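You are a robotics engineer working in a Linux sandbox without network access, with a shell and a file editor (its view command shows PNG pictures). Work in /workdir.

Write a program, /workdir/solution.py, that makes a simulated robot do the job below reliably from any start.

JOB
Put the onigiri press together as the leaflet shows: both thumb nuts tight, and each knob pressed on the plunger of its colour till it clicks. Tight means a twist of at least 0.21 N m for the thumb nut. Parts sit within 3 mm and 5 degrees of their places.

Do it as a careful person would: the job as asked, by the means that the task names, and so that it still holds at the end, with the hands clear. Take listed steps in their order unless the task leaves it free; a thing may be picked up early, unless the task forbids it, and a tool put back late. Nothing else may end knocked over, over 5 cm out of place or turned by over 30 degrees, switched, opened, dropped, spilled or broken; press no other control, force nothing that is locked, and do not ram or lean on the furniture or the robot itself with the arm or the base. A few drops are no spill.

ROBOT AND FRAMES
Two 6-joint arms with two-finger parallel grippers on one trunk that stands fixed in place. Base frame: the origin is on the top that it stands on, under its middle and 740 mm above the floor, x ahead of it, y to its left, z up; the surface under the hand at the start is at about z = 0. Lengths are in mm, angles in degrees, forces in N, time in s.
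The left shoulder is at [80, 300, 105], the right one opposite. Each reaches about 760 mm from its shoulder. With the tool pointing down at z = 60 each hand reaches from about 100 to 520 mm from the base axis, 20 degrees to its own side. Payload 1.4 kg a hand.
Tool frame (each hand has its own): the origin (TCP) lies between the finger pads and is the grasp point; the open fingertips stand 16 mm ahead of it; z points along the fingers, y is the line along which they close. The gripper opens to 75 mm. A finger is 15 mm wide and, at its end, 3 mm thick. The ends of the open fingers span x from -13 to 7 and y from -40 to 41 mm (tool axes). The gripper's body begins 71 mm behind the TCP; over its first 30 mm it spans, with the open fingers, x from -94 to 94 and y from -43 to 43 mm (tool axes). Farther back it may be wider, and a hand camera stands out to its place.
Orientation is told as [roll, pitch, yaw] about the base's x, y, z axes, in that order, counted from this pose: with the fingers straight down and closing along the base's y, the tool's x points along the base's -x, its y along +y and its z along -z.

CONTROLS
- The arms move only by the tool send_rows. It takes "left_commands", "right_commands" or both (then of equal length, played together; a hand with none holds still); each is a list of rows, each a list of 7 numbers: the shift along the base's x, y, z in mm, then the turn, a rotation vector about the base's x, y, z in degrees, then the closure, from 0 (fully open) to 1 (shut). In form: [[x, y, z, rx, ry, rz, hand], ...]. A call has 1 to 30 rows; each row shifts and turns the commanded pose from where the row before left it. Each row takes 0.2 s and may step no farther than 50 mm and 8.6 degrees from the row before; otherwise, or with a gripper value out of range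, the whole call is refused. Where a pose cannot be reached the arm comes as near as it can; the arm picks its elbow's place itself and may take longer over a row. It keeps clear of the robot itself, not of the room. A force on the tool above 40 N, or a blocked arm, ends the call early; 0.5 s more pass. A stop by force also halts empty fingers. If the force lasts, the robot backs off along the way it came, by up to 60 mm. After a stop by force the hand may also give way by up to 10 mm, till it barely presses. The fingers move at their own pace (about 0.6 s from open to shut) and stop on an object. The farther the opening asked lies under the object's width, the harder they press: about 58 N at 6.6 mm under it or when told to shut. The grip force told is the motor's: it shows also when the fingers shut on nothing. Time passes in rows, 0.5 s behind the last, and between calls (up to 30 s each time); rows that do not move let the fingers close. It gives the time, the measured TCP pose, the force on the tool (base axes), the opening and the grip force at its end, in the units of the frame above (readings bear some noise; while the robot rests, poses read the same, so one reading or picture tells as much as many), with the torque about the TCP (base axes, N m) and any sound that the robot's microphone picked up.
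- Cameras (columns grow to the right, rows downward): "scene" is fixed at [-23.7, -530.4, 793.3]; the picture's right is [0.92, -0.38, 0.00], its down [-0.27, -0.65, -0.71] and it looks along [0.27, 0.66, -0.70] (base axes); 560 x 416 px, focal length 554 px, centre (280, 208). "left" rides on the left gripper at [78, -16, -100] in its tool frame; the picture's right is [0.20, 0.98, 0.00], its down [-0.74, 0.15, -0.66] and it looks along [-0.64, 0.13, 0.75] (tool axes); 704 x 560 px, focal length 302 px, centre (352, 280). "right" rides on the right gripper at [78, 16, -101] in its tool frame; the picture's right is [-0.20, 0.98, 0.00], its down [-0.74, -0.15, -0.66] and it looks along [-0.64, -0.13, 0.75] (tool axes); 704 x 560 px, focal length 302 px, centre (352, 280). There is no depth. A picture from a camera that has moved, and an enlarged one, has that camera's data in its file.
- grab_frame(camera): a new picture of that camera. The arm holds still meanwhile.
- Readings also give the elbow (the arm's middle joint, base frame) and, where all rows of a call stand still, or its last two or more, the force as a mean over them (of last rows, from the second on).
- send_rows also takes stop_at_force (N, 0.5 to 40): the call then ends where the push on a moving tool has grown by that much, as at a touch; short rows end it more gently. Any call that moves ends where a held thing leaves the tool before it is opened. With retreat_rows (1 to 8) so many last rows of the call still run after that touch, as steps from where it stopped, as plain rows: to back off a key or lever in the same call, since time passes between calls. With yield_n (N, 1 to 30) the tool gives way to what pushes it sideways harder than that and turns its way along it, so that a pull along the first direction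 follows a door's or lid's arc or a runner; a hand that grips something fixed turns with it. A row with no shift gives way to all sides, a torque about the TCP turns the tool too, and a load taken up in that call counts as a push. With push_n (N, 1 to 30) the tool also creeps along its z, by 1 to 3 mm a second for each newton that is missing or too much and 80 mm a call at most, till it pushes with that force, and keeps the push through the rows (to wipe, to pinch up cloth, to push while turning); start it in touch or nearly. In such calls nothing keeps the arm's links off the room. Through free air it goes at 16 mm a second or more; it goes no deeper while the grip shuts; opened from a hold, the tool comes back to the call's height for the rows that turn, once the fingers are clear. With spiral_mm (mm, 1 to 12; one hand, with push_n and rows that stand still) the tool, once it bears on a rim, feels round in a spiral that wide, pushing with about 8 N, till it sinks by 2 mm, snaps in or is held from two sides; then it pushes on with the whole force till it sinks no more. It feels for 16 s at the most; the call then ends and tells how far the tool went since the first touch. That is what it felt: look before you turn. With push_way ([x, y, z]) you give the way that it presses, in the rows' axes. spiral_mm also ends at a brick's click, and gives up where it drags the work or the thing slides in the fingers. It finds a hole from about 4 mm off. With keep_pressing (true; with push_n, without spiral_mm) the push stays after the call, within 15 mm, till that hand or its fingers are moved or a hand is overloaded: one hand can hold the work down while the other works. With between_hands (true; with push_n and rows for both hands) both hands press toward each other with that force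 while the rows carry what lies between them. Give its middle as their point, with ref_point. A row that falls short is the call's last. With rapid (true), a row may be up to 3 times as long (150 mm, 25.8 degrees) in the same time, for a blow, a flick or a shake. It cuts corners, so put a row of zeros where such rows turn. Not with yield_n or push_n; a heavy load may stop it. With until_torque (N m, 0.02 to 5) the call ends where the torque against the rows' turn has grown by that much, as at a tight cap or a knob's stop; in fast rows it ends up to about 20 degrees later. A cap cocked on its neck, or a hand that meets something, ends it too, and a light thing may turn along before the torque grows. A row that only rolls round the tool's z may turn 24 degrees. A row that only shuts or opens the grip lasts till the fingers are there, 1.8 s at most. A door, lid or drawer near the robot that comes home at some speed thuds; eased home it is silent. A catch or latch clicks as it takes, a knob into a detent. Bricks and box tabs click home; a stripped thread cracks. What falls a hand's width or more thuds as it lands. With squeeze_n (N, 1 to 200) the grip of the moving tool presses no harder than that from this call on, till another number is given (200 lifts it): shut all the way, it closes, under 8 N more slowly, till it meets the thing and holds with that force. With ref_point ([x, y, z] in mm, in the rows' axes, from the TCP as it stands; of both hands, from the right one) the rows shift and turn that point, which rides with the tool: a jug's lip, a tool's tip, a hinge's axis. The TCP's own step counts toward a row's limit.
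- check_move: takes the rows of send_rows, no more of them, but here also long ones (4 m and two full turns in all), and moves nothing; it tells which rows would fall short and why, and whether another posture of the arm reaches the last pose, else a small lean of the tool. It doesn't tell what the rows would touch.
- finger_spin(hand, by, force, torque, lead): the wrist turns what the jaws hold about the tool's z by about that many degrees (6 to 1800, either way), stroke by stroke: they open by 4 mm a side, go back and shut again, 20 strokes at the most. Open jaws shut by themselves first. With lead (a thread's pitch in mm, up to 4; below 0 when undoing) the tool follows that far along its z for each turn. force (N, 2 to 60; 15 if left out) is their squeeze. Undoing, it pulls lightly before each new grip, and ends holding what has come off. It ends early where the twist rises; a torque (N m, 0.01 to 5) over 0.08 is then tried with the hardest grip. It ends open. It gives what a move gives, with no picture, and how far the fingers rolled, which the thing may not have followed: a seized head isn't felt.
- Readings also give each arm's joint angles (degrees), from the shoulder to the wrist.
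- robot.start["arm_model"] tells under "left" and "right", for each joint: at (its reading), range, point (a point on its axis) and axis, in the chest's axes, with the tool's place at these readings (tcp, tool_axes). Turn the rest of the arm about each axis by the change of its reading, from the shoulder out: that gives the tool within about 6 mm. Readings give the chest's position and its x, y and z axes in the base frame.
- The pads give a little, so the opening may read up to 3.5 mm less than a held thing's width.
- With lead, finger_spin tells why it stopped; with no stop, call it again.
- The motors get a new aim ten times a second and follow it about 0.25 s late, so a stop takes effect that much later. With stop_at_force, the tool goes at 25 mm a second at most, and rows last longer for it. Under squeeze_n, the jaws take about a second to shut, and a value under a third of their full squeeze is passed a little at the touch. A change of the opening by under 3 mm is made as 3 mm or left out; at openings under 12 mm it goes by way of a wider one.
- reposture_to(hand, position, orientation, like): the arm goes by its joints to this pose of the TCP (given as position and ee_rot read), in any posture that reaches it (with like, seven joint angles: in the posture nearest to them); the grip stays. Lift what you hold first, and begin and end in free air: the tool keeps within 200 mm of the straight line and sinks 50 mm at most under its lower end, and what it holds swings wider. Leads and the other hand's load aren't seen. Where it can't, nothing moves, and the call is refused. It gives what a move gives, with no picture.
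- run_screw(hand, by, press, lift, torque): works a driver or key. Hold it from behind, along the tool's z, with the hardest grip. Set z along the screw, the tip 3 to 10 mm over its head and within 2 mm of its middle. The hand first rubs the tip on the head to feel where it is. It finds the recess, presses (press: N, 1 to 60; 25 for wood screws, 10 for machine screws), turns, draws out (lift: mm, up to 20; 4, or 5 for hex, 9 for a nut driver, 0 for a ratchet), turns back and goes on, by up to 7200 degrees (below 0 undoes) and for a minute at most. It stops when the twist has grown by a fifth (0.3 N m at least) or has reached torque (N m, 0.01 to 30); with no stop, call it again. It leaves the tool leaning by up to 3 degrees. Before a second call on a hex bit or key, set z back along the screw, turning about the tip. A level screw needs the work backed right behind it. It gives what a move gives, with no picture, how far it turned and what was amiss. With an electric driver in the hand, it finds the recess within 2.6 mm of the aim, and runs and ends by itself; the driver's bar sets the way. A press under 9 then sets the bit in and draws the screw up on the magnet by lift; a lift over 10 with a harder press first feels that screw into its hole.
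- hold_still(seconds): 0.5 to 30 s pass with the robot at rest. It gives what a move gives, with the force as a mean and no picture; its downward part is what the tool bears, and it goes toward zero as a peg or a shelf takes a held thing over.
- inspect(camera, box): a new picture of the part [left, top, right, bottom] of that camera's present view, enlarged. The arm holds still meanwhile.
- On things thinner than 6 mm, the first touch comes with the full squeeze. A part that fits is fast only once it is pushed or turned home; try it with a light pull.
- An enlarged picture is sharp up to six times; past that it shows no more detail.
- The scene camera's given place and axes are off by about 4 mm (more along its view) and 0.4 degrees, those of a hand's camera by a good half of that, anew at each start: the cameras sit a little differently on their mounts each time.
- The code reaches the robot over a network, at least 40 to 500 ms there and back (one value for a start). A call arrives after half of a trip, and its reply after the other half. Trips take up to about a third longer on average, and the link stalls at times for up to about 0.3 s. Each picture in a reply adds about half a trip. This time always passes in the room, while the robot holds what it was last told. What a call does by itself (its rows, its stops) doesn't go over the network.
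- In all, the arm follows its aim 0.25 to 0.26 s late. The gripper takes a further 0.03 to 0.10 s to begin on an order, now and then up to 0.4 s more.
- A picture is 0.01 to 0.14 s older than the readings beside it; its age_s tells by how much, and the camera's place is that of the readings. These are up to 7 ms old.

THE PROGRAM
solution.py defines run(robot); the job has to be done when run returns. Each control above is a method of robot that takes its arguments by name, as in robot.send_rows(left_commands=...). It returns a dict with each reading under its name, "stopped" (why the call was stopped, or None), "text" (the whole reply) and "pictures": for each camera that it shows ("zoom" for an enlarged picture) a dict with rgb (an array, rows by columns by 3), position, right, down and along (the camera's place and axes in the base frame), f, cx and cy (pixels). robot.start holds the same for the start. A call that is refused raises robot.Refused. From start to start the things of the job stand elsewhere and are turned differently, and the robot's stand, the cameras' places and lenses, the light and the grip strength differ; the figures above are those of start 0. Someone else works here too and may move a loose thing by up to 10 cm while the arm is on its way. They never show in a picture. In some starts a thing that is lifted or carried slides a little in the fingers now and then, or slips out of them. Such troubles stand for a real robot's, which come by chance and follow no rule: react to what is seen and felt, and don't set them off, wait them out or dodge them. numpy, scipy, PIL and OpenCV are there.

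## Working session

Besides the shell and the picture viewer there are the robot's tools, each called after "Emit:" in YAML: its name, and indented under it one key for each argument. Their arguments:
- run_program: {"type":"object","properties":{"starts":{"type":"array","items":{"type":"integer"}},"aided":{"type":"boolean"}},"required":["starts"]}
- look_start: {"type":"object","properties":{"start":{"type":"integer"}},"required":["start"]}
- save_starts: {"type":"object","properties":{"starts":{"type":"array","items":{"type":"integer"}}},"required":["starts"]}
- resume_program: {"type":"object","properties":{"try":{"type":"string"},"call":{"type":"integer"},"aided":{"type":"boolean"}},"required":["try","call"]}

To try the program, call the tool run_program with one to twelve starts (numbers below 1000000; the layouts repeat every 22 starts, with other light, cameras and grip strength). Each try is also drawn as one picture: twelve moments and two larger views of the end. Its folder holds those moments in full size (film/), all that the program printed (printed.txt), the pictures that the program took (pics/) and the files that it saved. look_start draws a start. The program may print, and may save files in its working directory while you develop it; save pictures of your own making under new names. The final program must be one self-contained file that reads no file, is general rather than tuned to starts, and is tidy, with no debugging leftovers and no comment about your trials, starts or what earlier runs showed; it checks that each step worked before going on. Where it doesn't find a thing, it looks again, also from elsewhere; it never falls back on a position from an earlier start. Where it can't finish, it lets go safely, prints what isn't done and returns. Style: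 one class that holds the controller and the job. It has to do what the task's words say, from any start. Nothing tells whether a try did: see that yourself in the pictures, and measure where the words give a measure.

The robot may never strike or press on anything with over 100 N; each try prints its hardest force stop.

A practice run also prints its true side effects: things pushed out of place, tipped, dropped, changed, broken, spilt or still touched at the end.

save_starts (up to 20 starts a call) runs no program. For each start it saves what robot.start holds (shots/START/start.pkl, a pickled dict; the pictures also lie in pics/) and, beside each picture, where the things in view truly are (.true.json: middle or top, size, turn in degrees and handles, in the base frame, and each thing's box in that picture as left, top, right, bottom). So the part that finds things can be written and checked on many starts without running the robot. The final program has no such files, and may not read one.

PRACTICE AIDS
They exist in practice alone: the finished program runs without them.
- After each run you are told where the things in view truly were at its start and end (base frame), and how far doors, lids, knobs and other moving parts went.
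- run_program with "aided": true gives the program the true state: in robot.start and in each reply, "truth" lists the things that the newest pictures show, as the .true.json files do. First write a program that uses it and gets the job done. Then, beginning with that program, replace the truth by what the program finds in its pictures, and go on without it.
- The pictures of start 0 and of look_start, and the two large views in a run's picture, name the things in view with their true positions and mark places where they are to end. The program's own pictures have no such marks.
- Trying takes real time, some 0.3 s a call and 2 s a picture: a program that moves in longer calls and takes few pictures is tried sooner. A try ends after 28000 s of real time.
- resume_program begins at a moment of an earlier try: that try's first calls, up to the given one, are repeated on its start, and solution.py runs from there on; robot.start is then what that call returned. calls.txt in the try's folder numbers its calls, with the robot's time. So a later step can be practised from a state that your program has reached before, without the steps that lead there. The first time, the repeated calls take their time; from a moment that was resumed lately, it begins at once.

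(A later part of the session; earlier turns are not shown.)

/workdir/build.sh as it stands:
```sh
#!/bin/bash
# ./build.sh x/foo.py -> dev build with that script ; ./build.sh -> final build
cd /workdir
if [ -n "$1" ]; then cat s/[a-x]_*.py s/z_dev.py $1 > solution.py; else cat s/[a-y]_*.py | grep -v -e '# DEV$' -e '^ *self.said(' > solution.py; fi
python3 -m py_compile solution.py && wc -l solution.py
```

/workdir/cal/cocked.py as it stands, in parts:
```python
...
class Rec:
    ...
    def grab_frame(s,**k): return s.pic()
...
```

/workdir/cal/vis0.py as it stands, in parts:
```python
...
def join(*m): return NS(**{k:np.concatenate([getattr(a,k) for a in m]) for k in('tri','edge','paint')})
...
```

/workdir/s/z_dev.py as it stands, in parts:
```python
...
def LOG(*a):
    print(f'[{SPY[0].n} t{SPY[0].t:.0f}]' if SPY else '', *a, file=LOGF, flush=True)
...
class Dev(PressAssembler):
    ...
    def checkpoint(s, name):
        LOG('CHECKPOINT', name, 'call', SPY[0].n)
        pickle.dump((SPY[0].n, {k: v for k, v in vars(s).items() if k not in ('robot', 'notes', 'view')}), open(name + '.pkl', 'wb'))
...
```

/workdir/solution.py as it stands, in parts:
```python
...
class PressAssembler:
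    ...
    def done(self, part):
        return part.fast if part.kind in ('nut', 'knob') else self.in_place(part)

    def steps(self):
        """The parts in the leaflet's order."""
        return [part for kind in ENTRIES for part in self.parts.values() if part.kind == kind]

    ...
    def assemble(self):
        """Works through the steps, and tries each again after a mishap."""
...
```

View /workdir/v/n427.png

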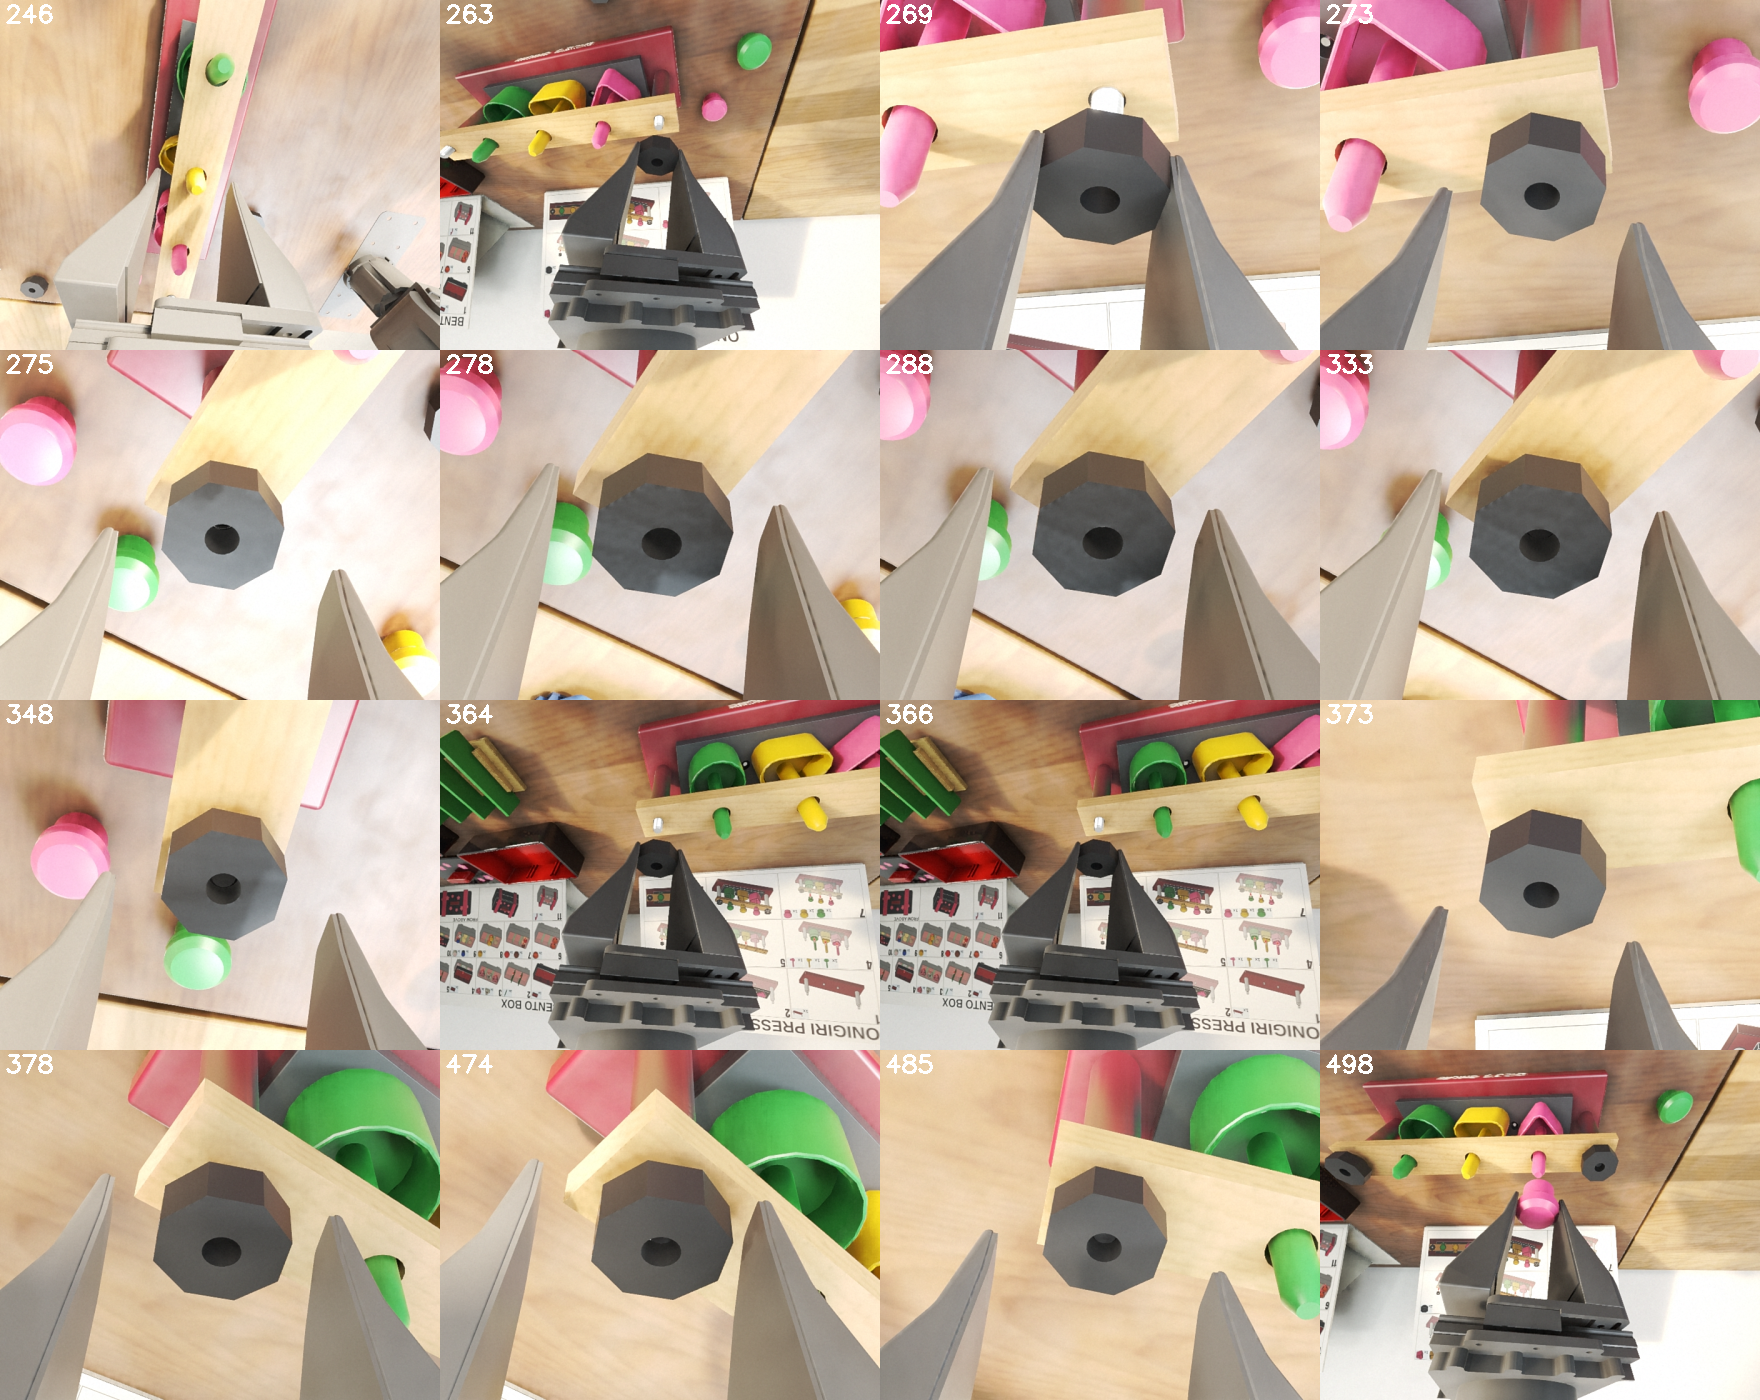

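```bash
cd /workdir; for r in 072 073 074 075 076 077 078; do echo "$r: $(wc -l < runs/${r}_start427/calls.txt) lines; $(head -1 runs/${r}_start427/calls.txt) .. $(tail -1 runs/${r}_start427/calls.txt)"; done
python3 - <<'E'
def rd(r): return {int(l.split()[0]):(float(l.split()[1]),' '.join(l.split()[3:])) for l in open(f'/workdir/runs/{r}_start427/calls.txt')}
a=rd('071')
for r in ('072','076','077'):
    b=rd(r); last=0; out=[]
    for c in sorted(b):
        if c in a:
            d=b[c][0]-a[c][0]
            if abs(d-last)>0.35: out.append((c,round(d,1),a[c][1],b[c][1]))
            last=d
    print(r,out[:12])
E
```

```text
072: 501 lines; 1 1.5 s send_rows .. 501 765.9 s grab_frame
073: 517 lines; 1 1.5 s send_rows .. 517 785.8 s grab_frame
074: 186 lines; 1 1.5 s send_rows .. 186 259.4 s grab_frame
075: 190 lines; 1 1.5 s send_rows .. 190 266.4 s grab_frame
076: 247 lines; 1 1.5 s send_rows .. 247 347.6 s grab_frame
077: 334 lines; 1 1.5 s send_rows .. 334 479.7 s grab_frame
078: 349 lines; 1 1.5 s send_rows .. 349 503.8 s grab_frame
072 [(501, -1.3, 'send_rows', 'grab_frame')]
076 [(247, -4.2, 'send_rows', 'grab_frame')]
077 [(247, -1.4, 'send_rows', 'send_rows'), (260, -2.4, 'send_rows', 'send_rows'), (274, -5.8, 'send_rows', 'send_rows'), (279, -6.2, 'send_rows', 'send_rows'), (280, -7.8, 'send_rows', 'send_rows'), (282, -8.6, 'send_rows', 'send_rows'), (285, -9.2, 'send_rows', 'send_rows'), (287, -10.2, 'send_rows', 'send_rows'), (290, -11.0, 'send_rows', 'send_rows'), (292, -11.6, 'send_rows', 'send_rows'), (295, -12.4, 'send_rows', 'send_rows'), (297, -13.4, 'send_rows', 'send_rows')]
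```

```bash
cd /workdir; printf "def run(robot):\n    robot.grab_frame(camera='scene')\n" > solution.py
```

```text
(no output)
```

Emit:
resume_program:
  try: "072_start427"
  call: 348

```text
start 427: the program ran to its end; ended at 504 s after 1 calls; force stops 0; side effects: none; picture: runs/081_start427/film.png
truly, at the start (base frame, mm): onigiri press base middle [350.0, 170.0, 57.0], turned -90.0 degrees; mould plate middle [474.0, 230.0, 9.0], turned 90.0 degrees; heart ring middle [232.0, 127.0, 18.0], turned -118.0 degrees; heart plunger middle [255.0, -14.0, 45.0], turned 172.0 degrees; triangle ring middle [370.0, -75.0, 18.0], turned -19.0 degrees; triangle plunger middle [194.0, 50.0, 45.0], turned 98.0 degrees; round ring middle [182.0, 249.0, 18.0], turned -72.0 degrees; round plunger middle [454.0, -69.0, 45.0], turned -78.0 degrees; guide bar middle [540.0, 170.0, 6.0], turned -91.0 degrees; pink knob middle [401.0, 346.0, 15.0], turned 42.0 degrees; yellow knob middle [190.0, 352.0, 15.0], turned -21.0 degrees; green knob middle [341.0, 384.0, 15.0], turned -35.0 degrees; thumb nut middle [263.0, 244.0, 9.0], turned -122.0 degrees; thumb nut middle [526.0, 392.0, 9.0], turned 99.0 degrees; green divider middle [320.0, -275.0, 25.0], turned -90.0 degrees; green divider middle [320.0, -235.0, 25.0], turned -90.0 degrees
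truly, at the end (base frame, mm): onigiri press base middle [350.0, 170.0, 57.0], turned -90.0 degrees; mould plate middle [350.0, 170.0, 29.0], turned -90.0 degrees; heart ring middle [351.0, 233.0, 49.0], turned -90.0 degrees; heart plunger middle [351.0, 233.0, 82.0], turned -90.0 degrees; triangle ring middle [349.0, 173.0, 49.0], turned 30.0 degrees; triangle plunger middle [349.0, 166.0, 82.0], turned 150.0 degrees; round ring middle [350.0, 107.0, 49.0], turned -8.0 degrees; round plunger middle [351.0, 106.0, 82.0], turned -64.0 degrees; guide bar middle [350.0, 171.0, 97.0], turned -90.0 degrees; pink knob middle [401.0, 346.0, 15.0], turned 42.0 degrees; yellow knob middle [190.0, 352.0, 15.0], turned -21.0 degrees; green knob middle [341.0, 384.0, 15.0], turned -35.0 degrees; thumb nut middle [263.0, 244.0, 9.0], turned -122.0 degrees; thumb nut middle [526.0, 392.0, 9.0], turned 99.0 degrees; pink band middle [240.0, -390.0, 50.0], turned -90.0 degrees; bento box middle [370.0, -425.0, 23.0], turned -90.0 degrees
```

Emit:
resume_program:
  try: "073_start427"
  call: 333

```text
start 427: the program ran to its end; ended at 480 s after 1 calls; force stops 0; side effects: none; picture: runs/082_start427/film.png
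truly, at the start (base frame, mm): onigiri press base middle [350.0, 170.0, 57.0], turned -90.0 degrees; mould plate middle [474.0, 230.0, 9.0], turned 90.0 degrees; heart ring middle [232.0, 127.0, 18.0], turned -118.0 degrees; heart plunger middle [255.0, -14.0, 45.0], turned 172.0 degrees; triangle ring middle [370.0, -75.0, 18.0], turned -19.0 degrees; triangle plunger middle [194.0, 50.0, 45.0], turned 98.0 degrees; round ring middle [182.0, 249.0, 18.0], turned -72.0 degrees; round plunger middle [454.0, -69.0, 45.0], turned -78.0 degrees; guide bar middle [540.0, 170.0, 6.0], turned -91.0 degrees; pink knob middle [401.0, 346.0, 15.0], turned 42.0 degrees; yellow knob middle [190.0, 352.0, 15.0], turned -21.0 degrees; green knob middle [341.0, 384.0, 15.0], turned -35.0 degrees; thumb nut middle [263.0, 244.0, 9.0], turned -122.0 degrees; thumb nut middle [526.0, 392.0, 9.0], turned 99.0 degrees; green divider middle [320.0, -275.0, 25.0], turned -90.0 degrees; green divider middle [320.0, -235.0, 25.0], turned -90.0 degrees
truly, at the end (base frame, mm): onigiri press base middle [350.0, 170.0, 57.0], turned -90.0 degrees; mould plate middle [350.0, 170.0, 29.0], turned -90.0 degrees; heart ring middle [351.0, 233.0, 49.0], turned -90.0 degrees; heart plunger middle [351.0, 233.0, 82.0], turned -90.0 degrees; triangle ring middle [349.0, 173.0, 49.0], turned 30.0 degrees; triangle plunger middle [349.0, 166.0, 82.0], turned 150.0 degrees; round ring middle [350.0, 107.0, 49.0], turned -8.0 degrees; round plunger middle [351.0, 106.0, 82.0], turned -64.0 degrees; guide bar middle [350.0, 171.0, 97.0], turned -90.0 degrees; pink knob middle [401.0, 346.0, 15.0], turned 42.0 degrees; yellow knob middle [190.0, 352.0, 15.0], turned -21.0 degrees; green knob middle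 [341.0, 384.0, 15.0], turned -35.0 degrees; thumb nut middle [263.0, 244.0, 9.0], turned -122.0 degrees; thumb nut middle [526.0, 392.0, 9.0], turned 99.0 degrees; pink band middle [240.0, -390.0, 50.0], turned -90.0 degrees; bento box middle [370.0, -425.0, 23.0], turned -90.0 degrees
```

```bash
cd /workdir; cp final_v2.py solution.py; md5sum solution.py
```

```text
2a9d94bcd325c9b9ee9183a0924e763f  solution.py
```

```bash
cd /workdir
cat > x/watch.py <<'E'
class Watch(Dev):
    prev = {}
    def check(s, label):
        r = s.robot.grab_frame(camera='scene'); th = r.get('truth') or []
        th = th['things'] if isinstance(th, dict) else th
        for t in th:
            n = t['name']
            if 'centre' in t and any(w in n for w in ('plate', 'ring', 'plunger', 'guide bar', 'press base')):
                v = np.r_[t['centre'], t['yaw']]
                if n in s.prev and abs(v - s.prev[n]).max() > 0.4: LOG('MOVED', label, n, v - s.prev[n])
                s.prev[n] = v
    def next_step(s):
        p = super().next_step()
        return None if p and p.kind == 'knob' else p
    def tighten(s, nut):
        s.checkpoint('before_' + nut.name.split()[0]); s.check('before ' + nut.name); s.busy = True
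        try: super().tighten(nut)
        finally: s.busy = False
        s.check('after ' + nut.name)
    def move(s, readings, **o):
        super().move(readings, **o)
        if s.busy and o.get('rapid'): s.check('return')
    def release(s, part, *a, **k):
        super().release(part, *a, **k)
        if s.busy or part is s.bar: s.check('stroke' if s.busy else 'bar')
def run(robot):
    a = Watch(robot); a.busy = False; a.prev = {}
    try:
        a.assemble()
        print('END', [p.name for p in a.steps() if not a.done(p)])
    except Exception:
        LOG(traceback.format_exc()); print('CRASH')
E
./build.sh x/watch.py
```

```text
2463 solution.py
```

Emit:
run_program:
  starts: [427,435,449,428]
  aided: true

```text
start 427: the program ran to its end; ended at 788 s after 575 calls; force stops 0; side effects: none; picture: runs/083_start427/film.png
truly, at the start (base frame, mm): onigiri press base middle [350.0, 170.0, 57.0], turned -90.0 degrees; mould plate middle [474.0, 230.0, 9.0], turned 90.0 degrees; heart ring middle [232.0, 127.0, 18.0], turned -118.0 degrees; heart plunger middle [255.0, -14.0, 45.0], turned 172.0 degrees; triangle ring middle [370.0, -75.0, 18.0], turned -19.0 degrees; triangle plunger middle [194.0, 50.0, 45.0], turned 98.0 degrees; round ring middle [182.0, 249.0, 18.0], turned -72.0 degrees; round plunger middle [454.0, -69.0, 45.0], turned -78.0 degrees; guide bar middle [540.0, 170.0, 6.0], turned -91.0 degrees; pink knob middle [401.0, 346.0, 15.0], turned 42.0 degrees; yellow knob middle [190.0, 352.0, 15.0], turned -21.0 degrees; green knob middle [341.0, 384.0, 15.0], turned -35.0 degrees; thumb nut middle [263.0, 244.0, 9.0], turned -122.0 degrees; thumb nut middle [526.0, 392.0, 9.0], turned 99.0 degrees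; green divider middle [320.0, -275.0, 25.0], turned -90.0 degrees; green divider middle [320.0, -235.0, 25.0], turned -90.0 degrees
truly, at the end (base frame, mm): onigiri press base middle [350.0, 170.0, 57.0], turned -90.0 degrees; mould plate middle [350.0, 170.0, 29.0], turned -90.0 degrees; heart ring middle [350.0, 233.0, 49.0], turned -90.0 degrees; heart plunger middle [350.0, 232.0, 82.0], turned -90.0 degrees; triangle ring middle [349.0, 174.0, 49.0], turned 30.0 degrees; triangle plunger middle [349.0, 166.0, 82.0], turned 150.0 degrees; round ring middle [349.0, 107.0, 49.0], turned -8.0 degrees; round plunger middle [350.0, 107.0, 82.0], turned -62.0 degrees; guide bar middle [350.0, 169.0, 97.0], turned -90.0 degrees; pink knob middle [401.0, 346.0, 15.0], turned 42.0 degrees; yellow knob middle [190.0, 352.0, 15.0], turned -21.0 degrees; green knob middle [341.0, 384.0, 15.0], turned -35.0 degrees; thumb nut middle [350.0, 54.0, 111.0], turned -63.0 degrees; thumb nut middle [350.0, 286.0, 111.0], turned 23.0 degrees; pink band middle [240.0, -390.0, 50.0], turned -90.0 degrees; bento box middle [370.0, -425.0, 23.0], turned -90.0 degrees
The first thumb nut bears a twist of 0.51 N m.
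The second thumb nut bears a twist of 0.52 N m.
END ['pink knob', 'yellow knob', 'green knob']

start 435: the program ran to its end; ended at 927 s after 631 calls; force stops 0; side effects: none; picture: runs/083_start435/film.png
truly, at the start (base frame, mm): onigiri press base middle [356.0, 252.0, 57.0], turned -92.0 degrees; mould plate middle [475.0, 213.0, 9.0], turned -92.0 degrees; heart plunger middle [323.0, 43.0, 45.0], turned 148.0 degrees; triangle ring middle [151.0, -31.0, 18.0], turned 62.0 degrees; triangle plunger middle [234.0, 291.0, 45.0], turned -167.0 degrees; round ring middle [209.0, 103.0, 18.0], turned 155.0 degrees; round plunger middle [489.0, 9.0, 45.0], turned 3.0 degrees; guide bar middle [540.0, 220.0, 6.0], turned -91.0 degrees; pink knob middle [260.0, 372.0, 15.0], turned -93.0 degrees; yellow knob middle [167.0, 306.0, 15.0], turned 55.0 degrees; green knob middle [536.0, 443.0, 15.0], turned 172.0 degrees; thumb nut middle [461.0, 367.0, 9.0], turned -148.0 degrees; thumb nut middle [274.0, 454.0, 9.0], turned 17.0 degrees; bento box middle [370.0, -375.0, 23.0], turned -90.0 degrees; green divider middle [320.0, -225.0, 25.0], turned -90.0 degrees; green divider middle [320.0, -185.0, 25.0], turned -90.0 degrees
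truly, at the end (base frame, mm): onigiri press base middle [355.0, 252.0, 57.0], turned -92.0 degrees; mould plate middle [355.0, 252.0, 29.0], turned -92.0 degrees; heart ring middle [357.0, 316.0, 49.0], turned -92.0 degrees; heart plunger middle [358.0, 316.0, 82.0], turned -93.0 degrees; triangle ring middle [352.0, 256.0, 49.0], turned 28.0 degrees; triangle plunger middle [353.0, 248.0, 82.0], turned 148.0 degrees; round ring middle [353.0, 189.0, 49.0], turned -74.0 degrees; round plunger middle [352.0, 189.0, 82.0], turned 22.0 degrees; guide bar middle [356.0, 251.0, 97.0], turned -92.0 degrees; pink knob middle [260.0, 372.0, 15.0], turned -93.0 degrees; yellow knob middle [167.0, 306.0, 15.0], turned 55.0 degrees; green knob middle [536.0, 443.0, 15.0], turned 172.0 degrees; thumb nut middle [360.0, 368.0, 111.0], turned 153.0 degrees; thumb nut middle [351.0, 136.0, 111.0], turned -70.0 degrees; pink band middle [240.0, -340.0, 50.0], turned -90.0 degrees; bento box middle [370.0, -375.0, 23.0], turned -90.0 degrees
Trying again, as the arm was stopped: stopped in row 6 (left hand): the held thing left the tool; the commanded pose is now the measured one.
The first thumb nut bears a twist of 0.52 N m.
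The second thumb nut bears a twist of 0.56 N m.
END ['pink knob', 'yellow knob', 'green knob']

start 449: the program ran to its end; ended at 931 s after 616 calls; force stops 0; side effects: none; picture: runs/083_start449/film.png
truly, at the start (base frame, mm): onigiri press base middle [350.0, 170.0, 57.0], turned -90.0 degrees; mould plate middle [474.0, 230.0, 9.0], turned 90.0 degrees; heart ring middle [232.0, 127.0, 18.0], turned -118.0 degrees; heart plunger middle [255.0, -14.0, 45.0], turned 172.0 degrees; triangle ring middle [370.0, -75.0, 18.0], turned -19.0 degrees; triangle plunger middle [194.0, 50.0, 45.0], turned 98.0 degrees; round ring middle [182.0, 249.0, 18.0], turned -72.0 degrees; round plunger middle [454.0, -69.0, 45.0], turned -78.0 degrees; guide bar middle [540.0, 170.0, 6.0], turned -91.0 degrees; pink knob middle [401.0, 346.0, 15.0], turned 42.0 degrees; yellow knob middle [190.0, 352.0, 15.0], turned -21.0 degrees; green knob middle [341.0, 384.0, 15.0], turned -35.0 degrees; thumb nut middle [263.0, 244.0, 9.0], turned -122.0 degrees; thumb nut middle [526.0, 392.0, 9.0], turned 99.0 degrees; green divider middle [320.0, -275.0, 25.0], turned -90.0 degrees; green divider middle [320.0, -235.0, 25.0], turned -90.0 degrees
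truly, at the end (base frame, mm): onigiri press base middle [350.0, 170.0, 57.0], turned -90.0 degrees; mould plate middle [349.0, 169.0, 29.0], turned -90.0 degrees; heart ring middle [349.0, 232.0, 49.0], turned -90.0 degrees; heart plunger middle [350.0, 231.0, 82.0], turned -90.0 degrees; triangle ring middle [347.0, 173.0, 49.0], turned 30.0 degrees; triangle plunger middle [348.0, 165.0, 82.0], turned 150.0 degrees; round ring middle [349.0, 106.0, 49.0], turned -13.0 degrees; round plunger middle [349.0, 106.0, 82.0], turned -65.0 degrees; guide bar middle [349.0, 169.0, 97.0], turned -90.0 degrees; pink knob middle [401.0, 346.0, 15.0], turned 42.0 degrees; yellow knob middle [190.0, 352.0, 15.0], turned -21.0 degrees; green knob middle [341.0, 384.0, 15.0], turned -35.0 degrees; thumb nut middle [349.0, 54.0, 111.0], turned -64.0 degrees; thumb nut middle [350.0, 286.0, 111.0], turned 23.0 degrees; pink band middle [240.0, -390.0, 50.0], turned -90.0 degrees; bento box middle [370.0, -425.0, 23.0], turned -90.0 degrees
The first thumb nut bears a twist of 0.54 N m.
The second thumb nut bears a twist of 0.51 N m.
END ['pink knob', 'yellow knob', 'green knob']

start 428: the program ran to its end; ended at 848 s after 647 calls; force stops 0; side effects: none; picture: runs/083_start428/film.png
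truly, at the start (base frame, mm): onigiri press base middle [350.0, 170.0, 57.0], turned -90.0 degrees; mould plate middle [472.0, 182.0, 9.0], turned -87.0 degrees; heart ring middle [117.0, 97.0, 18.0], turned -21.0 degrees; heart plunger middle [305.0, -56.0, 45.0], turned 21.0 degrees; triangle ring middle [201.0, 65.0, 18.0], turned -121.0 degrees; triangle plunger middle [140.0, 232.0, 45.0], turned -89.0 degrees; round ring middle [495.0, -57.0, 18.0], turned -170.0 degrees; round plunger middle [180.0, -124.0, 45.0], turned -56.0 degrees; guide bar middle [540.0, 170.0, 6.0], turned -91.0 degrees; pink knob middle [320.0, 394.0, 15.0], turned 74.0 degrees; yellow knob middle [271.0, 149.0, 15.0], turned -168.0 degrees; green knob middle [463.0, 328.0, 15.0], turned -14.0 degrees; thumb nut middle [241.0, 224.0, 9.0], turned -148.0 degrees; thumb nut middle [236.0, 345.0, 9.0], turned 118.0 degrees; green divider middle [320.0, -275.0, 25.0], turned -90.0 degrees; green divider middle [320.0, -235.0, 25.0], turned -90.0 degrees
truly, at the end (base frame, mm): onigiri press base middle [350.0, 170.0, 57.0], turned -90.0 degrees; mould plate middle [350.0, 170.0, 29.0], turned -90.0 degrees; heart ring middle [350.0, 233.0, 49.0], turned -90.0 degrees; heart plunger middle [350.0, 234.0, 82.0], turned -90.0 degrees; triangle ring middle [354.0, 170.0, 49.0], turned -90.0 degrees; triangle plunger middle [349.0, 167.0, 82.0], turned 150.0 degrees; round ring middle [350.0, 107.0, 49.0], turned -179.0 degrees; round plunger middle [349.0, 107.0, 82.0], turned -11.0 degrees; guide bar middle [351.0, 169.0, 97.0], turned -90.0 degrees; pink knob middle [320.0, 394.0, 15.0], turned 74.0 degrees; yellow knob middle [271.0, 149.0, 15.0], turned -168.0 degrees; green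 knob middle [463.0, 328.0, 15.0], turned -14.0 degrees; thumb nut middle [350.0, 54.0, 111.0], turned 156.0 degrees; thumb nut middle [350.0, 286.0, 111.0], turned 20.0 degrees; pink band middle [240.0, -390.0, 50.0], turned -90.0 degrees; bento box middle [370.0, -425.0, 23.0], turned -90.0 degrees
The first thumb nut bears a twist of 0.57 N m.
The second thumb nut bears a twist of 0.62 N m.
END ['pink knob', 'yellow knob', 'green knob']
```

```bash
cd /workdir; cp final_v2.py solution.py; for d in $(ls -d runs/*/ | tail -4); do echo "== $d"; grep -E "MOVED|sweep|MISHAP|twist" $d/log.txt | cut -c1-150 | head -40; done
```

```text
== runs/083_start427/
[280 t378] sweep 0 185.0 5.0
[377 t528] twist 163.24 166.94 [0.1, 0.19, 0.22] [0.4, -0.2, 2.2]
[378 t529] twist 159.24 164.04 [0.09, 0.08, 0.46] [-0.2, -0.7, 2.5]
[379 t531] twist 155.24 160.33 [0.08, 0.17, 0.44] [-0.3, -1.0, 0.5]
[380 t532] twist 151.24 156.73 [0.0, 0.17, 0.51] [-1.4, -0.9, 0.3]
[421 t580] MOVED before second thumb nut round ring [-1.  0.  0.  0.]
[421 t580] sweep 5 457.5 322.5
[561 t770] twist 433.41 437.01 [0.16, 0.03, 0.22] [-1.3, -0.1, 1.4]
[562 t771] twist 429.41 434.49 [0.41, 0.07, 0.41] [-0.7, -0.8, 0.7]
[563 t773] twist 425.41 431.07 [0.36, 0.11, 0.52] [-0.5, -1.3, 2.3]
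== runs/083_start428/
[361 t477] sweep 0 185.0 5.0
[395 t528] MOVED stroke mould plate [-1.  0.  0.  0.]
[466 t627] twist 164.51 167.91 [0.08, 0.11, 0.23] [0.5, -0.2, 2.6]
[467 t629] twist 160.51 165.1 [0.03, 0.6, 0.33] [0.9, -0.2, 1.2]
[468 t630] twist 156.51 161.6 [0.05, 0.45, 0.45] [-0.4, -1.3, 0.7]
[469 t632] twist 152.51 157.79 [0.04, 0.3, 0.49] [0.2, -1.3, 1.4]
[470 t633] twist 148.51 154.59 [0.11, 0.61, 0.57] [1.5, -2.1, 1.4]
[501 t665] sweep 10 457.5 322.5
[632 t831] twist 432.0 435.5 [0.02, -0.01, 0.26] [-1.1, -0.3, 0.4]
[633 t832] twist 428.0 432.78 [0.27, 0.11, 0.4] [1.1, -1.8, 1.5]
[634 t834] twist 424.0 429.36 [0.1, 0.14, 0.4] [-0.4, -1.0, 1.4]
[635 t835] twist 420.0 425.94 [0.05, 0.06, 0.62] [-0.6, 0.1, 0.5]
== runs/083_start435/
[35 t60] MISHAP RuntimeError('the arm was stopped: stopped in row 6 (left hand): the held thing left the tool; the commanded pose is now the measured 
[361 t517] MOVED before first thumb nut heart plunger [-1.  0.  0.  0.]
[361 t517] sweep 0 192.5 12.5
[394 t571] MOVED stroke guide bar [0. 1. 0. 0.]
[470 t688] twist 163.86 166.86 [-0.12, -0.01, 0.19] [-1.9, -0.8, 0.2]
[471 t690] twist 159.86 164.46 [-0.1, 0.28, 0.32] [0.5, -0.6, 0.9]
[472 t692] twist 155.86 160.57 [-0.01, 0.44, 0.37] [0.2, -1.4, 1.5]
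[473 t694] twist 151.86 157.27 [0.04, 0.41, 0.47] [0.5, -1.7, 1.3]
[474 t695] twist 147.86 153.67 [-0.09, 0.04, 0.52] [-1.1, -0.7, 0.2]
[504 t734] MOVED before second thumb nut round plunger [-1.  0.  0.  0.]
[504 t734] sweep 0 492.5 312.5
[515 t752] MOVED stroke heart ring [-1.  0.  0.  0.]
[564 t828] MOVED stroke onigiri press base [-1.  0.  0.  0.]
[597 t880] MOVED stroke guide bar [ 0. -1.  0.  0.]
[614 t905] twist 476.74 480.34 [-0.11, -0.05, 0.21] [0.6, 1.1, 0.1]
[615 t907] twist 472.74 478.04 [0.24, 0.33, 0.36] [-0.9, -0.3, 1.1]
[616 t909] twist 468.74 474.54 [0.15, 0.22, 0.48] [-1.2, -0.9, 1.1]
[617 t910] twist 464.74 471.24 [0.15, 0.16, 0.56] [-0.8, 0.3, 1.1]
[620 t913] MOVED stroke triangle ring [-1.  0.  0.  0.]
== runs/083_start449/
[317 t472] MOVED before first thumb nut heart ring [-1.  0.  0.  0.]
[317 t472] sweep 0 185.0 5.0
[327 t491] MOVED stroke guide bar [-1.  0.  0.  0.]
[335 t504] MOVED stroke guide bar [1. 0. 0. 0.]
[364 t553] MOVED stroke guide bar [-1.  0.  0.  0.]
[388 t594] MOVED stroke mould plate [-1.  0.  0.  0.]
[417 t642] twist 163.36 166.57 [0.21, 0.31, 0.25] [-1.8, -0.6, 0.8]
[418 t644] twist 159.36 163.26 [0.04, 0.32, 0.31] [-2.1, 0.0, 0.1]
[419 t645] twist 155.36 160.26 [-0.05, 0.07, 0.47] [-1.0, -0.7, 0.5]
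[420 t647] twist 151.36 156.66 [0.1, 0.4, 0.54] [0.8, -1.3, 0.7]
[461 t704] MOVED before second thumb nut round ring [-1.  0.  0.  0.]
[461 t704] MOVED before second thumb nut round plunger [-1.  0.  0.  0.]
[461 t704] sweep 5 455.0 320.0
[570 t863] MOVED stroke round plunger [ 0.  0.  0. -1.]
[579 t876] MOVED stroke triangle ring [-1.  0.  0.  0.]
[579 t876] MOVED stroke round ring [0. 0. 0. 1.]
[602 t911] twist 432.31 435.91 [0.29, 0.09, 0.24] [0.4, -2.1, 2.3]
[603 t913] twist 428.31 433.59 [-0.04, 0.0, 0.49] [-0.3, 0.2, 2.4]
[604 t914] twist 424.31 430.18 [0.26, 0.14, 0.51] [-0.3, -1.0, 0.6]
```

```bash
cd /workdir; cp final_v2.py solution.py; md5sum solution.py runs/071_start424/solution.py
```

```text
2a9d94bcd325c9b9ee9183a0924e763f  solution.py
2a9d94bcd325c9b9ee9183a0924e763f  runs/071_start424/solution.py
```

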